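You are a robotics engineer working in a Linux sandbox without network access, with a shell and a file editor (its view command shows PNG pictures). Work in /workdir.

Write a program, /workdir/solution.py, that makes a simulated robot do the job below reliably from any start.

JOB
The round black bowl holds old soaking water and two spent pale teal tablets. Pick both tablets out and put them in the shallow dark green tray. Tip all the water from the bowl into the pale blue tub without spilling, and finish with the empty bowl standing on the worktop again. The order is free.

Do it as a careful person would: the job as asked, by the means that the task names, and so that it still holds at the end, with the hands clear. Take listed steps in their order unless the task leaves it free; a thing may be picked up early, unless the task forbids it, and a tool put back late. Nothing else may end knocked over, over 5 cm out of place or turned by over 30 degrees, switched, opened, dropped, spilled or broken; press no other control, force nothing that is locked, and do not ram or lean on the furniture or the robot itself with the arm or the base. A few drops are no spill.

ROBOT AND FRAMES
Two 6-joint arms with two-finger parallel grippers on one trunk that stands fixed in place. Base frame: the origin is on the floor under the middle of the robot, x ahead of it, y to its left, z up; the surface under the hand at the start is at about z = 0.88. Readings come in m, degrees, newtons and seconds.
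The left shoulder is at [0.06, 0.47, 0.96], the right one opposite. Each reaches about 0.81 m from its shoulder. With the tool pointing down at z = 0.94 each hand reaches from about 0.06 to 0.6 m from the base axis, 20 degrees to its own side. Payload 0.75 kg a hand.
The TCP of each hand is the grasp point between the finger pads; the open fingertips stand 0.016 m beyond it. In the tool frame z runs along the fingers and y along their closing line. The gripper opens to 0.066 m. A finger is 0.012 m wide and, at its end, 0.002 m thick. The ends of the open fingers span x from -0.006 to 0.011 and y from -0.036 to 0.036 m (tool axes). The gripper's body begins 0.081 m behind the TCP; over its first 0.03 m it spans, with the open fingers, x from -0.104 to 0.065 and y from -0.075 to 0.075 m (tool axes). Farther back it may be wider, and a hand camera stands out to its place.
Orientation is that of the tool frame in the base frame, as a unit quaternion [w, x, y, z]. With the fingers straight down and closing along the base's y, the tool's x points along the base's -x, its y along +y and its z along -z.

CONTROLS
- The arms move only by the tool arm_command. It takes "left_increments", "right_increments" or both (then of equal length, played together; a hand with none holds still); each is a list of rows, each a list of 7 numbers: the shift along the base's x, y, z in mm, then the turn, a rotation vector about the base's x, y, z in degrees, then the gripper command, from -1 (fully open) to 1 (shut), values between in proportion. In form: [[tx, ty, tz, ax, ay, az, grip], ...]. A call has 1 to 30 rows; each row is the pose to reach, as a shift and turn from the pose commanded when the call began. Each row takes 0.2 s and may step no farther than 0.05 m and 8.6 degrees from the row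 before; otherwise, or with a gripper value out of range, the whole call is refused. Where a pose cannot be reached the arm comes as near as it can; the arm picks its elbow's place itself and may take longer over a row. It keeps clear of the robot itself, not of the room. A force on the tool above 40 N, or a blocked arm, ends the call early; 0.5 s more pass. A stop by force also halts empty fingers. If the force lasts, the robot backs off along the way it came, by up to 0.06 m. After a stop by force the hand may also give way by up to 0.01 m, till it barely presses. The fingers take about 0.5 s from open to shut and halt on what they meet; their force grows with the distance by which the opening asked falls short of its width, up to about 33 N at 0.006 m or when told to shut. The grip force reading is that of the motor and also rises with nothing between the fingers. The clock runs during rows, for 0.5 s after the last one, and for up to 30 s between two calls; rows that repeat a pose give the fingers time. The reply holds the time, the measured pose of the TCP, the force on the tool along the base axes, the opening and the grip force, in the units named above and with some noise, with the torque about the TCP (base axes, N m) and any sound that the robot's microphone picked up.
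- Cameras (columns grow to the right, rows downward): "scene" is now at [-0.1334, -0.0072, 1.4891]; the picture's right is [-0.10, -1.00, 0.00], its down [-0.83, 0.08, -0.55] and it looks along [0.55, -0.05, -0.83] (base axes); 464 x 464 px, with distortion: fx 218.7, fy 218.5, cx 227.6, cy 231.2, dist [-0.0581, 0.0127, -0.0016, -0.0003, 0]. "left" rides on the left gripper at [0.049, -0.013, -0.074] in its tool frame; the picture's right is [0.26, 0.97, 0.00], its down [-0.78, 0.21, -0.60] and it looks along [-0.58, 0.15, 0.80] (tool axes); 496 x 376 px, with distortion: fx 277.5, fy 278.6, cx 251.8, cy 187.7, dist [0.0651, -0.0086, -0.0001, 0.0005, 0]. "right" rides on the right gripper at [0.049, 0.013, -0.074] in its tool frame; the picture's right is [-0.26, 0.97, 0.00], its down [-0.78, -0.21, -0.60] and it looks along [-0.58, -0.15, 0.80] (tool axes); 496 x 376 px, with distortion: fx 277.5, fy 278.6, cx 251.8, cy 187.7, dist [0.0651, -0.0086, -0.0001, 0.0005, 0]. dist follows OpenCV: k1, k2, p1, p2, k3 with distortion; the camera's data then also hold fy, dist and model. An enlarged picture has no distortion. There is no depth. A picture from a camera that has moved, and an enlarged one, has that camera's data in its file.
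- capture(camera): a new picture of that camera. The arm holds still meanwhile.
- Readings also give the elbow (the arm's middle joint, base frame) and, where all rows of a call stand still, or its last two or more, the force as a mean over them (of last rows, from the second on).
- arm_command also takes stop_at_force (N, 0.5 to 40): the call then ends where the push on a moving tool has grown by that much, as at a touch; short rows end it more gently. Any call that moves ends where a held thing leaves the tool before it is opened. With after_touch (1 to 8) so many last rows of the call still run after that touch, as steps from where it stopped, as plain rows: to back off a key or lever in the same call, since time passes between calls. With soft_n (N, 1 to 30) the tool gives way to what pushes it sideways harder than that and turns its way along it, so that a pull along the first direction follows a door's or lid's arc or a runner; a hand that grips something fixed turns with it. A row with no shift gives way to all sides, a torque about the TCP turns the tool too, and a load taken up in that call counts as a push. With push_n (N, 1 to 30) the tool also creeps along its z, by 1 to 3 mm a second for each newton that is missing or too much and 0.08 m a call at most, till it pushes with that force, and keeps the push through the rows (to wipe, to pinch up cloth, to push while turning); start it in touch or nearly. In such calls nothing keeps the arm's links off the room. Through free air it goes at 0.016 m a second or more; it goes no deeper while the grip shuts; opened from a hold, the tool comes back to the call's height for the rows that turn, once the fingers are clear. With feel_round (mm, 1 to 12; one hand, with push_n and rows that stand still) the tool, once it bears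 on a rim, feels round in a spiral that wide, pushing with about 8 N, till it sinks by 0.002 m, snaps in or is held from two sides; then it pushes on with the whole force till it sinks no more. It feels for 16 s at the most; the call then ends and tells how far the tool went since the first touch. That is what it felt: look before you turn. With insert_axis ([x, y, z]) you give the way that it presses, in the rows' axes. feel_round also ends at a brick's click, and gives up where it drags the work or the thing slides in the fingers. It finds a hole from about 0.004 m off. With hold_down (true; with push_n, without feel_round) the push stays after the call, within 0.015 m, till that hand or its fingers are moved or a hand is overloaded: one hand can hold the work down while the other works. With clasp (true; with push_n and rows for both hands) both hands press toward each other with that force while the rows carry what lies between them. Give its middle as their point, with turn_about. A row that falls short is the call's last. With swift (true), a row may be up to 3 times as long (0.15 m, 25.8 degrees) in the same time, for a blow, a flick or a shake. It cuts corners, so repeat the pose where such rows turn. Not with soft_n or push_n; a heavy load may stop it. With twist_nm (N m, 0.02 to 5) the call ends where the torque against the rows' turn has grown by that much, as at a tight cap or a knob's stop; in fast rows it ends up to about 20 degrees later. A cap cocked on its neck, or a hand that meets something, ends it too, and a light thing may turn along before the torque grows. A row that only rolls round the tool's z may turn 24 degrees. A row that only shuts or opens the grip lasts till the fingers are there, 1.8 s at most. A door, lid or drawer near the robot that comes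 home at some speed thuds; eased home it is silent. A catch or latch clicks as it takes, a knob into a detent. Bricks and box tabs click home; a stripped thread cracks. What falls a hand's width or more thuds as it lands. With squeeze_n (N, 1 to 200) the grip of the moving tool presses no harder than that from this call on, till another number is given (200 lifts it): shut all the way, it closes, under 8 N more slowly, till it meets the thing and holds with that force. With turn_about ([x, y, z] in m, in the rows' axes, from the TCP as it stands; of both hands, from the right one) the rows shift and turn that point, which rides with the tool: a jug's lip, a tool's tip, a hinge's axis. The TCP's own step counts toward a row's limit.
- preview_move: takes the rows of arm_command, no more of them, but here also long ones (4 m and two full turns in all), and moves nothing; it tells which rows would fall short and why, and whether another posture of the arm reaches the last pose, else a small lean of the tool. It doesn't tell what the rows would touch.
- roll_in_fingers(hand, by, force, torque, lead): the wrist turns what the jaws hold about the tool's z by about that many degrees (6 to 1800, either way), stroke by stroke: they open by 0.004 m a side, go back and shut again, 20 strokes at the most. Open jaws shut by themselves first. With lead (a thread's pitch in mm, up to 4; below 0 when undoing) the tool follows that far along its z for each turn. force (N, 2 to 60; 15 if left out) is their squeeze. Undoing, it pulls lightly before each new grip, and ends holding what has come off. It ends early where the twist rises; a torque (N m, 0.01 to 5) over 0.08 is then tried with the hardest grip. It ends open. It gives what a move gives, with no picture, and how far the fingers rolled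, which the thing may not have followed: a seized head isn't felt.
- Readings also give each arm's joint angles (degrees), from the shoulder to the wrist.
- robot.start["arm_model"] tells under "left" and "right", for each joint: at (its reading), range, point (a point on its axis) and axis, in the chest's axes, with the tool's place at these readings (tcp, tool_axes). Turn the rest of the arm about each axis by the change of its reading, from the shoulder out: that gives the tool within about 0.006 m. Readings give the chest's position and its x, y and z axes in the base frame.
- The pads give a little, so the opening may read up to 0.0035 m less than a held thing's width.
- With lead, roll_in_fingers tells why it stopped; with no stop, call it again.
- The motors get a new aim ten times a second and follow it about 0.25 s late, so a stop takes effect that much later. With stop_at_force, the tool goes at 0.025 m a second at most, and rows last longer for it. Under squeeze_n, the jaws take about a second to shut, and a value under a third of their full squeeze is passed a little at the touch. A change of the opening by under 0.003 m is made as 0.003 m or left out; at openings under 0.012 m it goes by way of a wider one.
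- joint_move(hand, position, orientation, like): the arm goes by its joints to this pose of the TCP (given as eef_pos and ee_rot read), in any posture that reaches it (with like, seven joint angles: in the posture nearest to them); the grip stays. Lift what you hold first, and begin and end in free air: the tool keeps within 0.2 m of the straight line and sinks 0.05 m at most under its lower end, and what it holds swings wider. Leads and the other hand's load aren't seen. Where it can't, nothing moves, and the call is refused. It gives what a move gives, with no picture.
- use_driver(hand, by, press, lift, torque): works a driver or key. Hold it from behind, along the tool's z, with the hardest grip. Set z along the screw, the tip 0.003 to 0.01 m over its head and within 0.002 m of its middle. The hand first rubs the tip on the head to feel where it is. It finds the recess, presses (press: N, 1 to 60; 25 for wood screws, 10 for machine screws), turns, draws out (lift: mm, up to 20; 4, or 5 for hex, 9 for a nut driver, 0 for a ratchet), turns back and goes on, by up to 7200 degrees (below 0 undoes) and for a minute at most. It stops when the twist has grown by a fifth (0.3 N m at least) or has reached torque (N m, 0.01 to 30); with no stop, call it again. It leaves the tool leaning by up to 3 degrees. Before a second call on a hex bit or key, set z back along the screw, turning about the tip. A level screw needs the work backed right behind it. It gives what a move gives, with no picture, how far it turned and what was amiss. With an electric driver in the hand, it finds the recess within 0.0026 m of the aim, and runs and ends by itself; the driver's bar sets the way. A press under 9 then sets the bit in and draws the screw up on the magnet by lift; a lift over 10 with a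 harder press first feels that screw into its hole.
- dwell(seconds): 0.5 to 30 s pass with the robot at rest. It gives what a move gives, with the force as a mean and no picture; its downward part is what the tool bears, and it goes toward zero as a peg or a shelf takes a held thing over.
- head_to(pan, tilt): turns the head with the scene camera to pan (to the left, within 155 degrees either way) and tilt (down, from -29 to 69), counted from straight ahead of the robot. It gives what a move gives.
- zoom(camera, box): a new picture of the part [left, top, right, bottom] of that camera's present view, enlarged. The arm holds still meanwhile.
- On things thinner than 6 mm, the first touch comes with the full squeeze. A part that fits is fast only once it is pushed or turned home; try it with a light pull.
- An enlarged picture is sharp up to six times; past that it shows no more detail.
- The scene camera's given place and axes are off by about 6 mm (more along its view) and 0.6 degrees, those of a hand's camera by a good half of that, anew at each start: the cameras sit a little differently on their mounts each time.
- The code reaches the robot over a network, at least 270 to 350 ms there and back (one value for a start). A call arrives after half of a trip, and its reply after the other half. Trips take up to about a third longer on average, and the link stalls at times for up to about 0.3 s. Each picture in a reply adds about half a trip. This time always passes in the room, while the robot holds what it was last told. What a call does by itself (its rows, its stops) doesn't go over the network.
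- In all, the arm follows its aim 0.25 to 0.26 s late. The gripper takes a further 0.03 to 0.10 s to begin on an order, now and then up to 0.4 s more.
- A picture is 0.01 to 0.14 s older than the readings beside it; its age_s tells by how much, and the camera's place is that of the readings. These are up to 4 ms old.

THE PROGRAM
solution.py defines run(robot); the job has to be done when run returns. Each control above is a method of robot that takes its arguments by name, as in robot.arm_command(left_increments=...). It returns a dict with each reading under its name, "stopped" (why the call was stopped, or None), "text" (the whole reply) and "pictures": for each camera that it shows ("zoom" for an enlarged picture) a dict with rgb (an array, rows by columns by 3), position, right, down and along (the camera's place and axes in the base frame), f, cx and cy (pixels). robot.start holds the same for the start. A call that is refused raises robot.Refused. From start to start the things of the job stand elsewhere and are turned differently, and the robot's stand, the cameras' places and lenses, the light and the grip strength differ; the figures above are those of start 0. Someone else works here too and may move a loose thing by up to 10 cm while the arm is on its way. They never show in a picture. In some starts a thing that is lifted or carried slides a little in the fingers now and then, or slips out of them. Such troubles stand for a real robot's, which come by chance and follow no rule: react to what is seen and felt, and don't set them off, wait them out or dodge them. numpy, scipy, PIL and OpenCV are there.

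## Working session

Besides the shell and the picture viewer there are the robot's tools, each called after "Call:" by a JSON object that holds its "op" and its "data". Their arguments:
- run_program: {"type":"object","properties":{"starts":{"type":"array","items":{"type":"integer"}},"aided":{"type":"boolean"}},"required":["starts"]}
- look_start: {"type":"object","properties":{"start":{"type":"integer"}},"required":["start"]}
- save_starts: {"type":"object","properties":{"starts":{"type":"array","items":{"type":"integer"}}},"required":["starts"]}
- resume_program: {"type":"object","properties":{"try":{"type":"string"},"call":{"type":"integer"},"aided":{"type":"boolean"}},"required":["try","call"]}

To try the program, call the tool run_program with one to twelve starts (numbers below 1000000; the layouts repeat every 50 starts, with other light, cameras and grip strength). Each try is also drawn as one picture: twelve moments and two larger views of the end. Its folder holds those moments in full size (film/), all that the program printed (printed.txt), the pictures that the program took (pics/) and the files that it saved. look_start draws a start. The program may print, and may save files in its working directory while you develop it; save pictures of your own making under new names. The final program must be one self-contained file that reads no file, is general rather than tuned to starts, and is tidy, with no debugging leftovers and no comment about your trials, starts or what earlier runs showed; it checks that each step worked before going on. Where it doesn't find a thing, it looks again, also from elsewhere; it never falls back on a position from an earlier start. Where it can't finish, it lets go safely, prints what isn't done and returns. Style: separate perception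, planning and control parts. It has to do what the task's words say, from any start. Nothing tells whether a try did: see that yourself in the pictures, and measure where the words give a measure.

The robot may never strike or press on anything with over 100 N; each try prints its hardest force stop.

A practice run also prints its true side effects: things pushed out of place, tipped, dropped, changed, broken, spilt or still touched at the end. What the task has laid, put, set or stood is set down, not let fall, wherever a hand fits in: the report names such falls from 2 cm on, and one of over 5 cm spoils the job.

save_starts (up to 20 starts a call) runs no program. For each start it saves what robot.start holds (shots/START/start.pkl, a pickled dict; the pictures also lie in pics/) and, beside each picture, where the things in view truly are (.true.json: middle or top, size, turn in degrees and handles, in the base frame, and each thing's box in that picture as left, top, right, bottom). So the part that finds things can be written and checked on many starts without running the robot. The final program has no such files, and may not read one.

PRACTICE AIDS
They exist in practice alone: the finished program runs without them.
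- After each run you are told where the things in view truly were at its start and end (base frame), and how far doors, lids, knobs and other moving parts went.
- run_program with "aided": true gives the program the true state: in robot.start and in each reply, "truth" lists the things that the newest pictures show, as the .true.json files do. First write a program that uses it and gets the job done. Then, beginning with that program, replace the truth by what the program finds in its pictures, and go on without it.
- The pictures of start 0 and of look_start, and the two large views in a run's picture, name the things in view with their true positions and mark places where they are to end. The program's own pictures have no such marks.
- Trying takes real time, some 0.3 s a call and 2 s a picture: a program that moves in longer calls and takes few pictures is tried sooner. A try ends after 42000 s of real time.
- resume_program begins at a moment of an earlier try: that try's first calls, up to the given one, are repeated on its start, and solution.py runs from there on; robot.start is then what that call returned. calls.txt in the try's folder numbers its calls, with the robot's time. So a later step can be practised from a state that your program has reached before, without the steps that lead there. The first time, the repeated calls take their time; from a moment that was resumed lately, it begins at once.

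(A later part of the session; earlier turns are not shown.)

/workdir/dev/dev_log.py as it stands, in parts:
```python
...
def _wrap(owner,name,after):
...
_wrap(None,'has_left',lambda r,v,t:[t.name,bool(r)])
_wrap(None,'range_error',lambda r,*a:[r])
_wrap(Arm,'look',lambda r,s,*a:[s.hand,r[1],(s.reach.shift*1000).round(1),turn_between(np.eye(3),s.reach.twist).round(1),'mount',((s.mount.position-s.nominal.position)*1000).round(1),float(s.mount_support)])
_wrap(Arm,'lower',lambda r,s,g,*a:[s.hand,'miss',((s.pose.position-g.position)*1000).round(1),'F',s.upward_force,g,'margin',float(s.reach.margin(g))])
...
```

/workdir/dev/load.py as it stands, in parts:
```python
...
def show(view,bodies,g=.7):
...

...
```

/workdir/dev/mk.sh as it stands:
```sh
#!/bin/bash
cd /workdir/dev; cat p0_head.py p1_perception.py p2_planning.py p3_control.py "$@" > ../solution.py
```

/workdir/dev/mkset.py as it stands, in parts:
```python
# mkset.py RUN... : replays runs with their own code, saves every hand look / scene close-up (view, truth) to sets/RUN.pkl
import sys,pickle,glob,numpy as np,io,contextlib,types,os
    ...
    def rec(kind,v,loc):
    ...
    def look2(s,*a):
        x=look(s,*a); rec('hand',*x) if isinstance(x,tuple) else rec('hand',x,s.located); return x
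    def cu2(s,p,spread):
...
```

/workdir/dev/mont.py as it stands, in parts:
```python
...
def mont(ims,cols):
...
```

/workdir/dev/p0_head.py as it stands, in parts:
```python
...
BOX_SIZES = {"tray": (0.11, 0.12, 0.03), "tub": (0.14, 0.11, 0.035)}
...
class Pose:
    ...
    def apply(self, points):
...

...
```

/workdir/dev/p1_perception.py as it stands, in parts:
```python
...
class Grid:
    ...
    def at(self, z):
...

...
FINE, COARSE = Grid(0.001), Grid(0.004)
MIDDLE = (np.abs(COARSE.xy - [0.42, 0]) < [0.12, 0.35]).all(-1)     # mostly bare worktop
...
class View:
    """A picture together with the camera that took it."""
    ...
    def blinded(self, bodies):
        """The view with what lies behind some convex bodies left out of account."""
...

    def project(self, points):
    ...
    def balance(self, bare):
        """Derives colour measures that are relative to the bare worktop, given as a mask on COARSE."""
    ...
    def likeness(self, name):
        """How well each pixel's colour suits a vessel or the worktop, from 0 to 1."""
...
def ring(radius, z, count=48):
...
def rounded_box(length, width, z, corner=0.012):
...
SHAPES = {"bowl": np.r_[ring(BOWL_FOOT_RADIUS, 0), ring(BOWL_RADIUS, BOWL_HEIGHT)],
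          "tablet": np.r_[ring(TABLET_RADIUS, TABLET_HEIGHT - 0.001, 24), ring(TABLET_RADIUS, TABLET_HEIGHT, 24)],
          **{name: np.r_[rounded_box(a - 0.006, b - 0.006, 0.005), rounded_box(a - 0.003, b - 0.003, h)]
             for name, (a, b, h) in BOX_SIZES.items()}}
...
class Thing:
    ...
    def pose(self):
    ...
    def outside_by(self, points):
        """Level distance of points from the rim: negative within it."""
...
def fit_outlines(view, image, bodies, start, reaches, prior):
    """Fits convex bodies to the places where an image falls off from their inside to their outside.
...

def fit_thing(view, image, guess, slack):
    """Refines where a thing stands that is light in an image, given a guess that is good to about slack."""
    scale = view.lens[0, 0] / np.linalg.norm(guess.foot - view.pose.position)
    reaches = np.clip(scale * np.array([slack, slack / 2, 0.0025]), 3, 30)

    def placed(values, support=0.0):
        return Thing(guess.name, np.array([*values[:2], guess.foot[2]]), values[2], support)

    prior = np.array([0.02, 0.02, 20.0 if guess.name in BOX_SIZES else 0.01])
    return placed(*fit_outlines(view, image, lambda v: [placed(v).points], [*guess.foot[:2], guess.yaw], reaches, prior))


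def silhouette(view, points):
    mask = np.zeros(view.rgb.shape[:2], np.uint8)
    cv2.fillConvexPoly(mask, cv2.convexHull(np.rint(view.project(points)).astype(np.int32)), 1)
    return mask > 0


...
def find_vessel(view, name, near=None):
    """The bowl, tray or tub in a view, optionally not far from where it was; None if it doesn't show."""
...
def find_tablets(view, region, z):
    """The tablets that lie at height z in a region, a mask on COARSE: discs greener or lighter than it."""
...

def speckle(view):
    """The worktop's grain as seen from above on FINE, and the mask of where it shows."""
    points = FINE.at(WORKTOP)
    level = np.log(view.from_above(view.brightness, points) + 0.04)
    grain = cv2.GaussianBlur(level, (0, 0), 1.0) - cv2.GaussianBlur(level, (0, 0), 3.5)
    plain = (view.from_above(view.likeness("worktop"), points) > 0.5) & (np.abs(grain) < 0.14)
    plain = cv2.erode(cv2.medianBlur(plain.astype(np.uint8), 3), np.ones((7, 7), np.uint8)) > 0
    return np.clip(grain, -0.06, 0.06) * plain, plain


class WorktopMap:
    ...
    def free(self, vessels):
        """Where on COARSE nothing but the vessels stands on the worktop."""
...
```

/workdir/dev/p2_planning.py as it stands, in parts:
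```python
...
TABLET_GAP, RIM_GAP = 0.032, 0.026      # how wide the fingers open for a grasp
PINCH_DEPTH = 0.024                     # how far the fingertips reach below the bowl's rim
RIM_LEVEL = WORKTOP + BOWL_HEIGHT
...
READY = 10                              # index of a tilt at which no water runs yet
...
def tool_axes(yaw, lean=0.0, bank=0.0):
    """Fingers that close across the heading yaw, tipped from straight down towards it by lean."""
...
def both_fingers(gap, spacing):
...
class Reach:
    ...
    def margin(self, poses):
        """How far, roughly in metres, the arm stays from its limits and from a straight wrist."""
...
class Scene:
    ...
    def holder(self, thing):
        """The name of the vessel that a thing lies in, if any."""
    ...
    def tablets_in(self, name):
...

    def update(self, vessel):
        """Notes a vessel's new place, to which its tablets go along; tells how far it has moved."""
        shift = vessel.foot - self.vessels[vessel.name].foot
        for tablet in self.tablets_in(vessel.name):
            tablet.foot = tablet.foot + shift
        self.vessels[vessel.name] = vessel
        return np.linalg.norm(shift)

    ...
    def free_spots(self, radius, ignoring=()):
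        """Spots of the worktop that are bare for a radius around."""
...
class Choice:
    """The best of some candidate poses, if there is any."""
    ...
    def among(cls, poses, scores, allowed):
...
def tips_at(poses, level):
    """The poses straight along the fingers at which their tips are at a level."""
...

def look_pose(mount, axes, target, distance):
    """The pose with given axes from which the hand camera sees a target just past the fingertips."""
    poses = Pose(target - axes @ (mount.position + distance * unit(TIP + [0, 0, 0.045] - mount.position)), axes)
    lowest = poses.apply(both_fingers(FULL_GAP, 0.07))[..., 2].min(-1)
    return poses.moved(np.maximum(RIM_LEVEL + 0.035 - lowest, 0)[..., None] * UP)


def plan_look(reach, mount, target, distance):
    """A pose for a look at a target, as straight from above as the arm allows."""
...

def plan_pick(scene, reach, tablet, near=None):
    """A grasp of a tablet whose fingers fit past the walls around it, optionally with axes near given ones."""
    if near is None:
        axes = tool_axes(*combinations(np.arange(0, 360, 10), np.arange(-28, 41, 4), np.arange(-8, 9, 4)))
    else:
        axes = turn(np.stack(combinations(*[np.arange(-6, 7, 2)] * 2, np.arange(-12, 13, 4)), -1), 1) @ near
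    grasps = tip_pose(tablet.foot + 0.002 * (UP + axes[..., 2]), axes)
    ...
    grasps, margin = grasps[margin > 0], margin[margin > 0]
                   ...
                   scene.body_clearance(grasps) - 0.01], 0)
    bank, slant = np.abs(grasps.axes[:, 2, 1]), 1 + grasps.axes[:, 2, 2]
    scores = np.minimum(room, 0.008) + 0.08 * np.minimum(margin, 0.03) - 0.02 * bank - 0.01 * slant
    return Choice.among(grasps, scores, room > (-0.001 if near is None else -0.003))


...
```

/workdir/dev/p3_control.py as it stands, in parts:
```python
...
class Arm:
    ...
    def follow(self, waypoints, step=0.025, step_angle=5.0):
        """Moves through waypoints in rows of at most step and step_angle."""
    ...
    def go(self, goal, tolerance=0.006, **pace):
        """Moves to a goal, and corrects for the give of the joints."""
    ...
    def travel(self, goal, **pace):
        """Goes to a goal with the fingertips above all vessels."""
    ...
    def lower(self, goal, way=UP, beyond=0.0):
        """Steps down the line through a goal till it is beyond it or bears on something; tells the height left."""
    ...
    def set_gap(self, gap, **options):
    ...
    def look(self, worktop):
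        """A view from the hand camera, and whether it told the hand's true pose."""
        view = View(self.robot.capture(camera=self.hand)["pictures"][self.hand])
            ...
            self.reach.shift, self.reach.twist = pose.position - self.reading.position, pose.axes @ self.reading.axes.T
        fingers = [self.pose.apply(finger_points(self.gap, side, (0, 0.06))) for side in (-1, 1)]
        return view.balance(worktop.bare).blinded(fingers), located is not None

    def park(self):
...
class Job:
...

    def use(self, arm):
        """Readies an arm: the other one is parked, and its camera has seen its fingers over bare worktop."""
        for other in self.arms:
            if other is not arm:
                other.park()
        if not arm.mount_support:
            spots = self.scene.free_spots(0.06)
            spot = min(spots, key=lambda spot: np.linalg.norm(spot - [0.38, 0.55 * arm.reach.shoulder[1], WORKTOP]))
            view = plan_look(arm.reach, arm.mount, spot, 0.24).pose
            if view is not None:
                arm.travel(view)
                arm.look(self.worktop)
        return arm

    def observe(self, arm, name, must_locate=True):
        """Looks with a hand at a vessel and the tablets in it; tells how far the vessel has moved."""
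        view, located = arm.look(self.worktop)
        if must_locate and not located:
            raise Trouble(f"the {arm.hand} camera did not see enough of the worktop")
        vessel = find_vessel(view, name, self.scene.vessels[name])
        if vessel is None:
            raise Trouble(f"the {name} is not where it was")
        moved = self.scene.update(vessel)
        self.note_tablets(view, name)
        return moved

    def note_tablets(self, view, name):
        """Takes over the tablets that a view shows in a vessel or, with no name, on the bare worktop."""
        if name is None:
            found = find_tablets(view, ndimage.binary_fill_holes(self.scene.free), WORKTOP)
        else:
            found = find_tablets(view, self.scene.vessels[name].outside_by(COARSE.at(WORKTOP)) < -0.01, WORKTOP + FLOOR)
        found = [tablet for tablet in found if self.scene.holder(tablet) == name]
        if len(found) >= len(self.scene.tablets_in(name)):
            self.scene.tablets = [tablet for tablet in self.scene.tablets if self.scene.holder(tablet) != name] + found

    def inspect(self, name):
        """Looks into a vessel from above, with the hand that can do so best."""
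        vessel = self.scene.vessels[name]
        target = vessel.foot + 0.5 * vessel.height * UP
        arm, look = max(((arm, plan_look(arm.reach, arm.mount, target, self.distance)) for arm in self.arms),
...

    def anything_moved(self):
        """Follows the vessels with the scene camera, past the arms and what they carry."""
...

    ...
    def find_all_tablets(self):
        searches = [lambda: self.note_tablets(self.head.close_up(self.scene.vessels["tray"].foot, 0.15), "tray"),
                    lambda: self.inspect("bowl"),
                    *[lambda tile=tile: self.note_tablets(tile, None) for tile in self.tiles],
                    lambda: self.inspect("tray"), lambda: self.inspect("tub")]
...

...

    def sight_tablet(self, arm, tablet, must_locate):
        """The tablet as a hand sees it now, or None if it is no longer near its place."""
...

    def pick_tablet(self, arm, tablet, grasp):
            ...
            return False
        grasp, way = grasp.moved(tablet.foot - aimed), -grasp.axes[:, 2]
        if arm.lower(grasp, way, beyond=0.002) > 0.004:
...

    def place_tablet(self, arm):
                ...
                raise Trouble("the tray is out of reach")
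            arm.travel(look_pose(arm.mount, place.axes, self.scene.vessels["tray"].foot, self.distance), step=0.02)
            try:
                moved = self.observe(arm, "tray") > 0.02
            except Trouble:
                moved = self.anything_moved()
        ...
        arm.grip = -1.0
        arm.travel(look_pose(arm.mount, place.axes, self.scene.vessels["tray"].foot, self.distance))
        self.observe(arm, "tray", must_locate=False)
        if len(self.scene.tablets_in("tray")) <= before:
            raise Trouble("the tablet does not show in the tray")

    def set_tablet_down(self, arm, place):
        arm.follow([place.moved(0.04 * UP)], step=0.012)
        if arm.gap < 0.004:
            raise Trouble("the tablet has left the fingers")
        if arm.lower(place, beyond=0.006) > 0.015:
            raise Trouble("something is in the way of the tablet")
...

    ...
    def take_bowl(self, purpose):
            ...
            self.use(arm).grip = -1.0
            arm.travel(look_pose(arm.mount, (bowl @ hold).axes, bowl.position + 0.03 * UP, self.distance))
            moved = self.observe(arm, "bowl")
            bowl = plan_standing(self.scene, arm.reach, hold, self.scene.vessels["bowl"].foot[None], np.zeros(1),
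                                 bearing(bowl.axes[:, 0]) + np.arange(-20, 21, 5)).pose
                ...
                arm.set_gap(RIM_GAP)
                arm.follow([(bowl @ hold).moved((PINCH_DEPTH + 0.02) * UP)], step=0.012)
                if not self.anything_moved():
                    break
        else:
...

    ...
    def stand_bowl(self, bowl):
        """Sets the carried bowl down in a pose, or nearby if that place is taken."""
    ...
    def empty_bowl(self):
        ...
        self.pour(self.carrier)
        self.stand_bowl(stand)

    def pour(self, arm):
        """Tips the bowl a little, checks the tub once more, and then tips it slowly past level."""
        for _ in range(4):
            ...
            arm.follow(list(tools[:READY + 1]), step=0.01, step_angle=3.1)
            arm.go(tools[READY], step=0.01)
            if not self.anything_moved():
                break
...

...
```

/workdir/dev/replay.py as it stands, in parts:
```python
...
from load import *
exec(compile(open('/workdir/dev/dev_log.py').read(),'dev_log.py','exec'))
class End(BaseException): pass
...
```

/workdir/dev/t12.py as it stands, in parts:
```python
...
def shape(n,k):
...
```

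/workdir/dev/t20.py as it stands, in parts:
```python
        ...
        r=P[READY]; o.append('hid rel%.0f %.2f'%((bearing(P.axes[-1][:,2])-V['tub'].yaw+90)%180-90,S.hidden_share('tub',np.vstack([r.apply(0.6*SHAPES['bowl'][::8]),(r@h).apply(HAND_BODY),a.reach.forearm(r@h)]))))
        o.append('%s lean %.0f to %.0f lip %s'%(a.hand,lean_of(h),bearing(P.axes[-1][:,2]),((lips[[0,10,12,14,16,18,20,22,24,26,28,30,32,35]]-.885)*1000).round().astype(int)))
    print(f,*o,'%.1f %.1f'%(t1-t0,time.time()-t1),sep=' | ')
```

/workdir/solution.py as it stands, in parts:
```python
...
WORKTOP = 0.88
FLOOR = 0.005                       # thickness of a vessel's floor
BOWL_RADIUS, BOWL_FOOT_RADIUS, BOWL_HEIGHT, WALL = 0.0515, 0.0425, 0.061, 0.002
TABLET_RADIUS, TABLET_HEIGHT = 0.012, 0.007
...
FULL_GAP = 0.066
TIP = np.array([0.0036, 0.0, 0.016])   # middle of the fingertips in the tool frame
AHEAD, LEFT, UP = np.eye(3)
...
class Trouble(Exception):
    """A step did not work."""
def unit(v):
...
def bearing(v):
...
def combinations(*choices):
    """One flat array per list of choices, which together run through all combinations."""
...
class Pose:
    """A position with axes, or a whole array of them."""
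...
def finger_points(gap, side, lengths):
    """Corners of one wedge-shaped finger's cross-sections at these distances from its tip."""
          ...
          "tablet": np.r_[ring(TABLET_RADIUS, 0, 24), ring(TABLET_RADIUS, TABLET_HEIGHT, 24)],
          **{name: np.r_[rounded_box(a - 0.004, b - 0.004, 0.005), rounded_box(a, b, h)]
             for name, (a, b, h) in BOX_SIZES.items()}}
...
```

```bash
cd /workdir/dev; sed -i 's/np.r_\[rounded_box(a - 0.004, b - 0.004, 0.005), rounded_box(a, b, h)\]/np.r_[rounded_box(a - 0.006, b - 0.006, 0.005), rounded_box(a - 0.003, b - 0.003, h)]/' p1_perception.py; grep -n "rounded_box(a" p1_perception.py; python3 t38.py; sed -i 's/,32,35\]\]/,32,34]]/' t20.py; python3 t20.py | cut -c1-330
```

```text
121:          **{name: np.r_[rounded_box(a - 0.006, b - 0.006, 0.005), rounded_box(a - 0.003, b - 0.003, h)]
bowl 56 err mm [1.6 2.6 3.8] support [0.47 0.63 0.8 ]
tray 26 err mm [2.1 3.8 3.8] support [0.69 0.81 0.89]
[('2', 35, 'bowl')]
1 |  7/  0/0.97 13/ -0/0.96 17/  1/0.45 |  9/  0/1.00 15/  0/1.00 20/  1/0.50 | l 3.1 l-8 pl 20.0 l20 | l 3.1 l-8 pl 20.0 l20 | hid rel0 0.25 | right lean -30 to -132 lip [115 102  64  56  49  42  35  29  22  20  20  20  20  20] | 0.7 1.5
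4 |  7/  0/0.98  9/ -0/1.00  7/ -0/0.94 |  8/  0/1.00 10/  6/0.97  9/ -2/1.00 | l 2.9 l-8 pl 3.5 l45 | l 2.9 l-8 pl 3.5 l45 | 0.4 0.2
6 |  9/  0/0.99  9/  0/1.00 11/  1/1.00 | 10/  0/1.00 10/ -4/1.00 12/  1/1.00 | l 1.2 l16 pl 22.9 l15 | r 3.4 l16 pl 0.9 l50 | l -2.3 l16 pl 22.9 l15 | r 1.0 l-4 pl -0.3 l50 | hid rel0 0.25 | right lean -0 to -173 lip [115 102  64  56  49  42  35  29  22  20  20  20  20  21] | 1.8 1.2
9 |  7/  0/0.98  9/  0/1.00  9/  0/1.00 |  6/  0/1.00  7/  8/0.93  6/  0/1.00 | l 3.1 l16 pl 18.1 l30 | l 3.1 l-8 pl 16.7 l30 | hid rel0 0.25 | right lean -10 to -62 lip [115 102  64  56  49  42  35  29  22  20  20  20  20  20] | 0.5 1.4
15 | 15/  0/0.97 13/  0/1.00 16/  2/0.95 | 15/  0/1.00 13/  0/1.00 16/  1/1.00 | l 2.9 l-8 pl 22.8 l-5 | l 2.8 l-8 pl 22.8 l-5 | hid rel0 0.25 | right lean -20 to -163 lip [115 102  64  56  49  42  35  29  22  20  20  20  20  20] | 1.8 1.5
18 | 14/  0/0.98 14/ -1/1.00  7/ -0/0.95 | 15/  0/1.00 16/ -0/1.00  8/  0/1.00 | l 3.1 l-8 pl 22.3 l-15 | l 3.1 l-8 pl 22.3 l-15 | hid rel0 0.25 | right lean -30 to 135 lip [115 102  64  56  49  42  35  29  22  20  20  20  20  20] | 0.9 0.8
53 | 15/  0/0.98 16/ -0/1.00 14/  0/1.00 | 13/  0/1.00 15/ -5/0.93 11/  1/1.00 | l 3.1 l-8 pl 21.0 l-15 | r 2.9 l16 pl 16.4 l35 | l 3.1 l-8 pl 21.0 l-15 | hid rel0 0.25 | right lean -10 to -109 lip [115 102  64  56  49  42  35  29  22  20  20  20  30  55] | 0.9 1.3
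58 |  9/  0/0.98  9/  0/1.00 11/  1/0.66 |  8/  0/1.00  6/  5/1.00  9/  1/1.00 | l 3.4 l16 pl 22.6 l10 | l 3.4 l16 pl 22.6 l10 | hid rel0 0.25 | right lean -30 to -85 lip [115 102  64  56  49  42  35  29  22  20  20  20  20  20] | 1.4 0.8
61 |  8/  0/0.98  8/ -1/1.00 11/ -1/0.88 |  6/  0/1.00  7/ -0/1.00 13/ -0/0.96 | l 3.1 l-8 pl 16.9 l20 | l 3.1 l-8 pl 16.9 l20 | hid rel0 0.33 | right lean -30 to 155 lip [115 102  64  56  49  42  35  29  22  20  20  20  20  20] | 0.6 0.9
64 |  7/  0/0.98  8/  0/1.00  8/ -1/0.96 |  9/  0/1.00 11/  1/1.00  7/ -1/0.97 | l 3.4 l16 pl 8.0 l40 | l 3.4 l16 pl 8.0 l40 | hid rel0 0.33 | right lean -20 to 169 lip [115 102  64  56  49  42  35  29  22  20  20  20  20  20] | 0.4 1.1
```

```bash
cd /workdir/dev; python3 - <<'E'
from load import *
ims=[[],[]]
for f in ['1','58','61','4']:
    L=pickle.load(open(f'../runs/005_start{f}/log.pkl','rb'))
    v=View(L['all']).balance(MIDDLE); t=find_vessel(v,'tub'); c=v.project(t.foot).astype(int); c=np.clip(c,110,np.array(v.rgb.shape[1::-1])-110); sl=np.s_[c[1]-110:c[1]+110,c[0]-110:c[0]+110]
    ims[0].append(cv2.resize(show(v,[t.points],1)[sl],None,fx=1.8,fy=1.8)); ims[1].append(cv2.resize(np.dstack([(v.likeness('tub')*255).astype('uint8')]*3)[sl],None,fx=1.8,fy=1.8))
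cv2.imwrite('v.png',mont(ims[0]+ims[1],4))
E
```

```text
(no output)
```

View /workdir/dev/v.png

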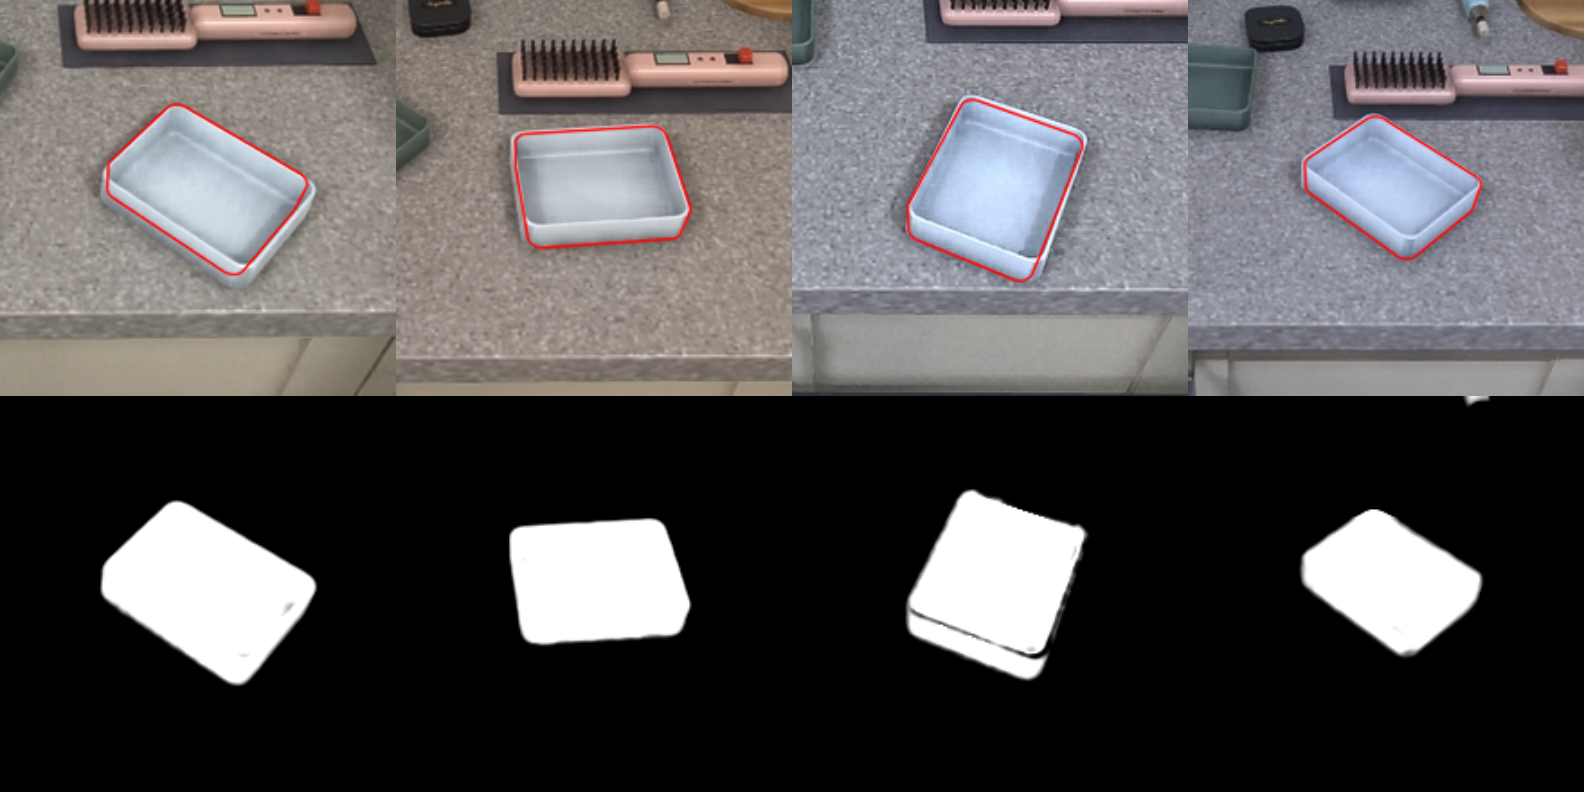

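```bash
cd /workdir/dev; python3 - <<'E'
s=open('p1_perception.py').read()
s=s.replace("rounded_box(a - 0.006, b - 0.006, 0.005), rounded_box(a - 0.003, b - 0.003, h)","rounded_box(a - 0.005, b - 0.005, 0.005), rounded_box(a - 0.002, b - 0.002, h)")
a=s.index('def fit_thing'); b=s.index('def silhouette')
s=s[:a]+'''def fit_thing(view, image, guess, slack):
    """Refines where a thing stands that is light in an image, given a guess that is good to about slack.

    Tray and tub show by their colour, whose edges are blurred, so their size is left a little free.
    """
    def bodies(values):
        x, y, yaw, size = values
        return [Thing(guess.name, np.array([x, y, guess.foot[2]]), yaw).pose.apply(SHAPES[guess.name] * [size, size, 1])]

    pixels_per_metre = view.lens[0, 0] / np.linalg.norm(guess.foot - view.pose.position)
    reaches = np.clip(pixels_per_metre * np.array([slack, slack / 2, 0.0025]), 3, 30)
    prior = np.array([0.02, 0.02, 20.0, 0.01] if guess.name in BOX_SIZES else [0.02, 0.02, 0.01, 1e-5])
    (x, y, yaw, size), support = fit_outlines(view, image, bodies, [*guess.foot[:2], guess.yaw, 1.0], reaches, prior)
    return Thing(guess.name, np.array([x, y, guess.foot[2]]), yaw, support * (abs(size - 1) < 0.1))


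'''+s[b:]
open('p1_perception.py','w').write(s)
E
python3 t38.py; python3 t36.py; python3 t20.py | cut -c1-80
```

```text
bowl 56 err mm [1.6 2.6 3.8] support [0.47 0.63 0.8 ]
tray 25 err mm [1.9 3.8 3.9] support [0.69 0.83 0.89]
[('0', 123, 'tray'), ('2', 35, 'bowl')]
143 visible 2 bad; err mm [2.  3.1 5.1] support [0.55 0.8  1.  ]
[(47, 'tray', ['false']), (93, 'tray', ['miss'])]
1 |  7/  0/0.97 13/  0/1.00 10/  1/1.00 |  9/  0/1.00 15/  0/1.00 12/  0/1.00 | 
4 |  7/  0/0.98  9/ -0/1.00  8/ -1/0.99 |  8/  0/1.00 11/  0/1.00 10/ -2/1.00 | 
6 |  9/  0/0.99  9/  0/1.00 11/  0/1.00 | 10/  0/1.00 10/  1/1.00 12/  0/1.00 | 
9 |  7/  0/0.98 10/ -0/1.00  8/  0/1.00 |  6/  0/1.00  2/ 89/0.83  5/  1/1.00 | 
15 | 15/  0/0.97 13/  0/1.00 15/  0/1.00 | 15/  0/1.00 13/  0/1.00 15/ -0/1.00 |
18 | 14/  0/0.98 15/ -1/1.00  7/ -0/0.96 | 15/  0/1.00 16/ -1/1.00  9/  1/1.00 |
53 | 15/  0/0.98 16/ -0/1.00 13/  0/1.00 | 13/  0/1.00 15/  1/1.00 10/  0/1.00 |
58 |  9/  0/0.98  9/  0/1.00  8/  1/1.00 |  8/  0/1.00  7/  0/1.00  7/  1/1.00 |
61 |  8/  0/0.98  9/ -0/1.00 11/ -0/0.96 |  6/  0/1.00  7/ -1/1.00 10/  0/1.00 |
64 |  7/  0/0.98  8/  0/1.00  8/ -0/0.94 |  9/  0/1.00 10/  0/1.00  8/ -0/0.97 |
```

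```bash
cd /workdir/dev; python3 - <<'E'
def sub(s,a,b):
    assert s.count(a)==1,(s.count(a),a); return s.replace(a,b)
s=open('p2_planning.py').read()
a=s.index('def look_pose'); b=s.index('def plan_pick')
s=s[:a]+'''def plan_look(reach, mount, target, distance, near=None):
    """A pose from which the hand camera looks down at a target, optionally with axes near given ones."""
    yaw, lean = combinations(np.arange(-160, 161, 10), np.arange(-20, 56, 5))
    axes = tool_axes(bearing(target - reach.shoulder) + yaw, lean)
    sight = unit(TIP + [0, 0, 0.045] - mount.position)
    poses = Pose(target - axes @ (mount.position + distance * sight), axes)
    lowest = poses.apply(both_fingers(FULL_GAP, 0.07))[..., 2].min(-1)
    poses = poses.moved(np.maximum(RIM_LEVEL + 0.035 - lowest, 0)[..., None] * UP)
    cost = np.abs(lean + 10) + 0.1 * np.abs(yaw)
    if near is not None:
        cost = Rotation.from_matrix(axes @ near.T).magnitude() + np.radians(1.2 * np.maximum(lean, 0))
    return Choice.among(poses, -cost, reach.margin(poses) > 0.005)


'''+s[b:]
s=sub(s,'''    bank, slant = np.abs(grasps.axes[:, 2, 1]), 1 + grasps.axes[:, 2, 2]
    scores = np.minimum(room, 0.008) + 0.08 * np.minimum(margin, 0.03) - 0.02 * bank - 0.01 * slant
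''','''    bank, slant, facing_robot = np.abs(grasps.axes[:, 2, 1]), 1 + grasps.axes[:, 2, 2], grasps.axes[:, 0, 0]
    scores = (np.minimum(room, 0.008) + 0.08 * np.minimum(margin, 0.03)
              - 0.02 * bank - 0.01 * slant - 0.001 * np.maximum(facing_robot, 0))
''')
s=sub(s,'''    def update(self, vessel):''','''    def note_tablets(self, name, found):
        """Takes over the tablets found in a vessel; those known there that were not seen keep their places."""
        unseen = self.tablets_in(name)
        for tablet in found[:len(unseen)]:
            unseen.remove(min(unseen, key=lambda known: known.distance(tablet.foot)))
        self.tablets = [tablet for tablet in self.tablets if self.holder(tablet) != name] + found + unseen

    def update(self, vessel):''')
open('p2_planning.py','w').write(s)

s=open('p1_perception.py').read()
s=sub(s,'''def speckle(view):''','''def floor_brightness(view, bowl):
    """How light the part of the bowl's floor is that shows past its rim."""
    floor = bowl.pose.apply(ring(BOWL_FOOT_RADIUS - 0.008, FLOOR))
    opening = bowl.pose.apply(ring(BOWL_RADIUS - 0.008, BOWL_HEIGHT))
    shows = silhouette(view, floor) & silhouette(view, opening) & view.open
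    return np.median(view.brightness[shows]) if shows.any() else np.nan


def speckle(view):''')
open('p1_perception.py','w').write(s)

s=open('p3_control.py').read()
s=sub(s,'''        """A view from the hand camera, and whether it told the hand's true pose."""''','''        """A view from the hand camera. Where it shows enough of the worktop, it corrects the hand's pose."""''')
s=sub(s,'''        fingers = [self.pose.apply(finger_points(self.gap, side, (0, 0.06))) for side in (-1, 1)]
        return view.balance(worktop.bare).blinded(fingers), located is not None
''','''        in_the_way = [finger_points(self.gap, side, (0, 0.06)) for side in (-1, 1)]
        if self.grip == 1:
            in_the_way.append(SHAPES["tablet"] * [1.4, 1.4, 1] + TIP - TABLET_HEIGHT * UP)
        return view.balance(worktop.bare).blinded([self.pose.apply(body) for body in in_the_way])
''')
a=s.index('    def use(self, arm):'); b=s.index('    def anything_moved')
s=s[:a]+'''    def use(self, arm):
        """Readies an arm: the other one is parked, and its camera has seen its fingers over bare worktop."""
        for other in self.arms:
            if other is not arm:
                other.park()
        spots = self.scene.free_spots(0.04)
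        for x, share in ((0.38, 0.55), (0.42, 0.3), (0.36, 0.75)):
            if not arm.mount_support:
                self.aim(arm, min(spots, key=lambda spot: np.linalg.norm(spot[:2] - [x, share * arm.reach.shoulder[1]])))
                arm.look(self.worktop)
        if not arm.mount_support:
            raise Trouble(f"the {arm.hand} camera does not make out the worktop")
        return arm

    @property
    def distance(self):
        """From how far a hand camera looks; it varies after setbacks."""
        return (0.2, 0.24, 0.18)[self.setbacks % 3]

    def aim(self, arm, target, near=None, **pace):
        """Points a hand's camera at a target."""
        pose = plan_look(arm.reach, arm.mount, target, self.distance, near).pose
        if pose is None:
            raise Trouble(f"the {arm.hand} camera cannot be brought near enough")
        arm.travel(pose, **pace)

    def observe(self, arm, name):
        """Looks with a hand at a vessel and the tablets in it; gives the view and how far the vessel has moved."""
        view = arm.look(self.worktop)
        vessel = name and find_vessel(view, name, self.scene.vessels[name])
        moved = self.scene.update(vessel) if vessel else 0.0
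        if not self.look_for_tablets(view, name) and not vessel:
            raise Trouble(f"the {name or 'tablet'} is not where it was")
        return view, moved

    def look_for_tablets(self, view, name):
        """Notes the tablets that a view shows in a vessel or, with no name, on the bare worktop."""
        if name is None:
            found = find_tablets(view, ndimage.binary_fill_holes(self.scene.free), WORKTOP)
        else:
            found = find_tablets(view, self.scene.vessels[name].outside_by(COARSE.at(WORKTOP)) < -0.01, WORKTOP + FLOOR)
        found = [tablet for tablet in found if self.scene.holder(tablet) == name]
        self.scene.note_tablets(name, found)
        return found

    def inspect(self, name):
        """A view into a vessel from above, by the hand that can take it best."""
        def target():
            return self.scene.vessels[name].foot + 0.5 * self.scene.vessels[name].height * UP

        def fitness(arm):
            return (plan_look(arm.reach, arm.mount, target(), self.distance).score
                    - 20 * np.linalg.norm(target() - arm.reach.shoulder) - 10 * arm.parked)

        arm = self.use(max(self.arms, key=fitness))
        arm.grip = -1.0
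        for _ in range(3):
            self.aim(arm, target())
            view, moved = self.observe(arm, name)
            if moved < 0.03:
                break
        return view

'''+s[b:]
s=s.replace("self.note_tablets(self.head","self.look_for_tablets(self.head").replace("self.note_tablets(tile","self.look_for_tablets(tile")
a=s.index('    def sight_tablet'); b=s.index('        grasp, way = grasp.moved')
s=s[:a]+'''    def sight_tablet(self, arm, tablet, slack):
        """The tablet as a hand sees it now, or None if it is no longer within slack of its place."""
        place = tablet.foot.copy()
        self.observe(arm, self.scene.holder(tablet))
        return next((tablet for tablet in self.scene.tablets if tablet.distance(place) < slack), None)

    def pick_tablet(self, arm, tablet, grasp):
        """Takes a tablet; False if it has moved so far that the grasp must be planned again."""
        arm.grip = -1.0
        self.aim(arm, tablet.foot + 0.025 * UP, grasp.axes)
        tablet = self.sight_tablet(arm, tablet, 0.012)
        grasp = tablet and plan_pick(self.scene, arm.reach, tablet, grasp.axes).pose
        if grasp is None:
            return False
        arm.set_gap(TABLET_GAP)
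        arm.follow([tips_at(grasp, RIM_LEVEL + 0.015)], step=0.012)
        aimed = tablet.foot.copy()
        tablet = self.sight_tablet(arm, tablet, 0.006)
        if tablet is None:
            return False
'''+s[b:]
s=sub(s,'''            arm.travel(look_pose(arm.mount, place.axes, self.scene.vessels["tray"].foot, self.distance), step=0.02)
            try:
                moved = self.observe(arm, "tray") > 0.02
''','''            self.aim(arm, self.scene.vessels["tray"].foot, place.axes, step=0.02)
            try:
                moved = self.observe(arm, "tray")[1] > 0.02
''')
s=sub(s,'''        arm.travel(look_pose(arm.mount, place.axes, self.scene.vessels["tray"].foot, self.distance))
        self.observe(arm, "tray", must_locate=False)
''','''        self.aim(arm, self.scene.vessels["tray"].foot, place.axes)
        self.observe(arm, "tray")
''')
s=sub(s,'''        if arm.gap < 0.004:
            raise Trouble("the tablet has left the fingers")
        if arm.lower(place, beyond=0.006) > 0.015:''','''        arm.look(self.worktop)
        if arm.gap < 0.004:
            raise Trouble("the tablet has left the fingers")
        if arm.lower(place.moved(0.003 * UP)) > 0.015:''')
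s=sub(s,'''            arm.travel(look_pose(arm.mount, (bowl @ hold).axes, bowl.position + 0.03 * UP, self.distance))
            moved = self.observe(arm, "bowl")
''','''            self.aim(arm, bowl.position + 0.03 * UP, (bowl @ hold).axes)
            moved = self.observe(arm, "bowl")[1]
''')
s=sub(s,'''                arm.follow([(bowl @ hold).moved((PINCH_DEPTH + 0.02) * UP)], step=0.012)
''','''                arm.follow([(bowl @ hold).moved((PINCH_DEPTH + 0.02) * UP)], step=0.012)
                arm.look(self.worktop)
''')
s=sub(s,'''            arm.go(tools[READY], step=0.01)
''','''            arm.look(self.worktop)
            arm.go(tools[READY], step=0.01)
''')
s=sub(s,'''        self.stand_bowl(stand)

    def pour''','''        self.stand_bowl(stand)
        floor_brightness(self.inspect("bowl"), self.scene.vessels["bowl"])

    def pour''')
open('p3_control.py','w').write(s)
s=open('dev_log.py').read()
s=sub(s,"[s.hand,r[1],(s.reach","[s.hand,(s.reach")
s=sub(s,"_wrap(None,'range_error'","_wrap(None,'floor_brightness',lambda r,*a:[float(r)])\n_wrap(WorktopMap,'locate',lambda r,*a:[r is not None])\n_wrap(None,'range_error'")
open('dev_log.py','w').write(s)
s=open('mkset.py').read()
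s=sub(s,"rec('hand',x,s.located)","rec('hand',x,[t for n,t in G['LOG'].notes if t.startswith('locate')][-1].endswith('True'))")
open('mkset.py','w').write(s)
E
grep -n "look_pose\|must_locate" p*.py; cat mk.sh; ./mk.sh dev_log.py; python3 -m pyflakes ../solution.py 2>/dev/null; python3 replay.py 012_start3 14 | tail -8
```

```text
#!/bin/bash
cd /workdir/dev; cat p0_head.py p1_perception.py p2_planning.py p3_control.py "$@" > ../solution.py
replay ended (14, 'arm_command', {'left_increments': [[np.float64(0.02677517697319276), np.float64(-0.12645187474483177), np.float64(0.07951155137742028), np.float64(0.1859904689939315), np.float64(0.3935144061583
9 survey None
12 locate True
12 look left [-2.  18.1 -1.5] [ 4.5 -0.3  1.3] mount [-2.5  0.6  1.4] 0.6449
14 locate True
14 look left [ 3.3 18.1 -3.6] [ 4.  -1.9  1.9] mount [-2.5  0.6  1.4] 0.6449
```

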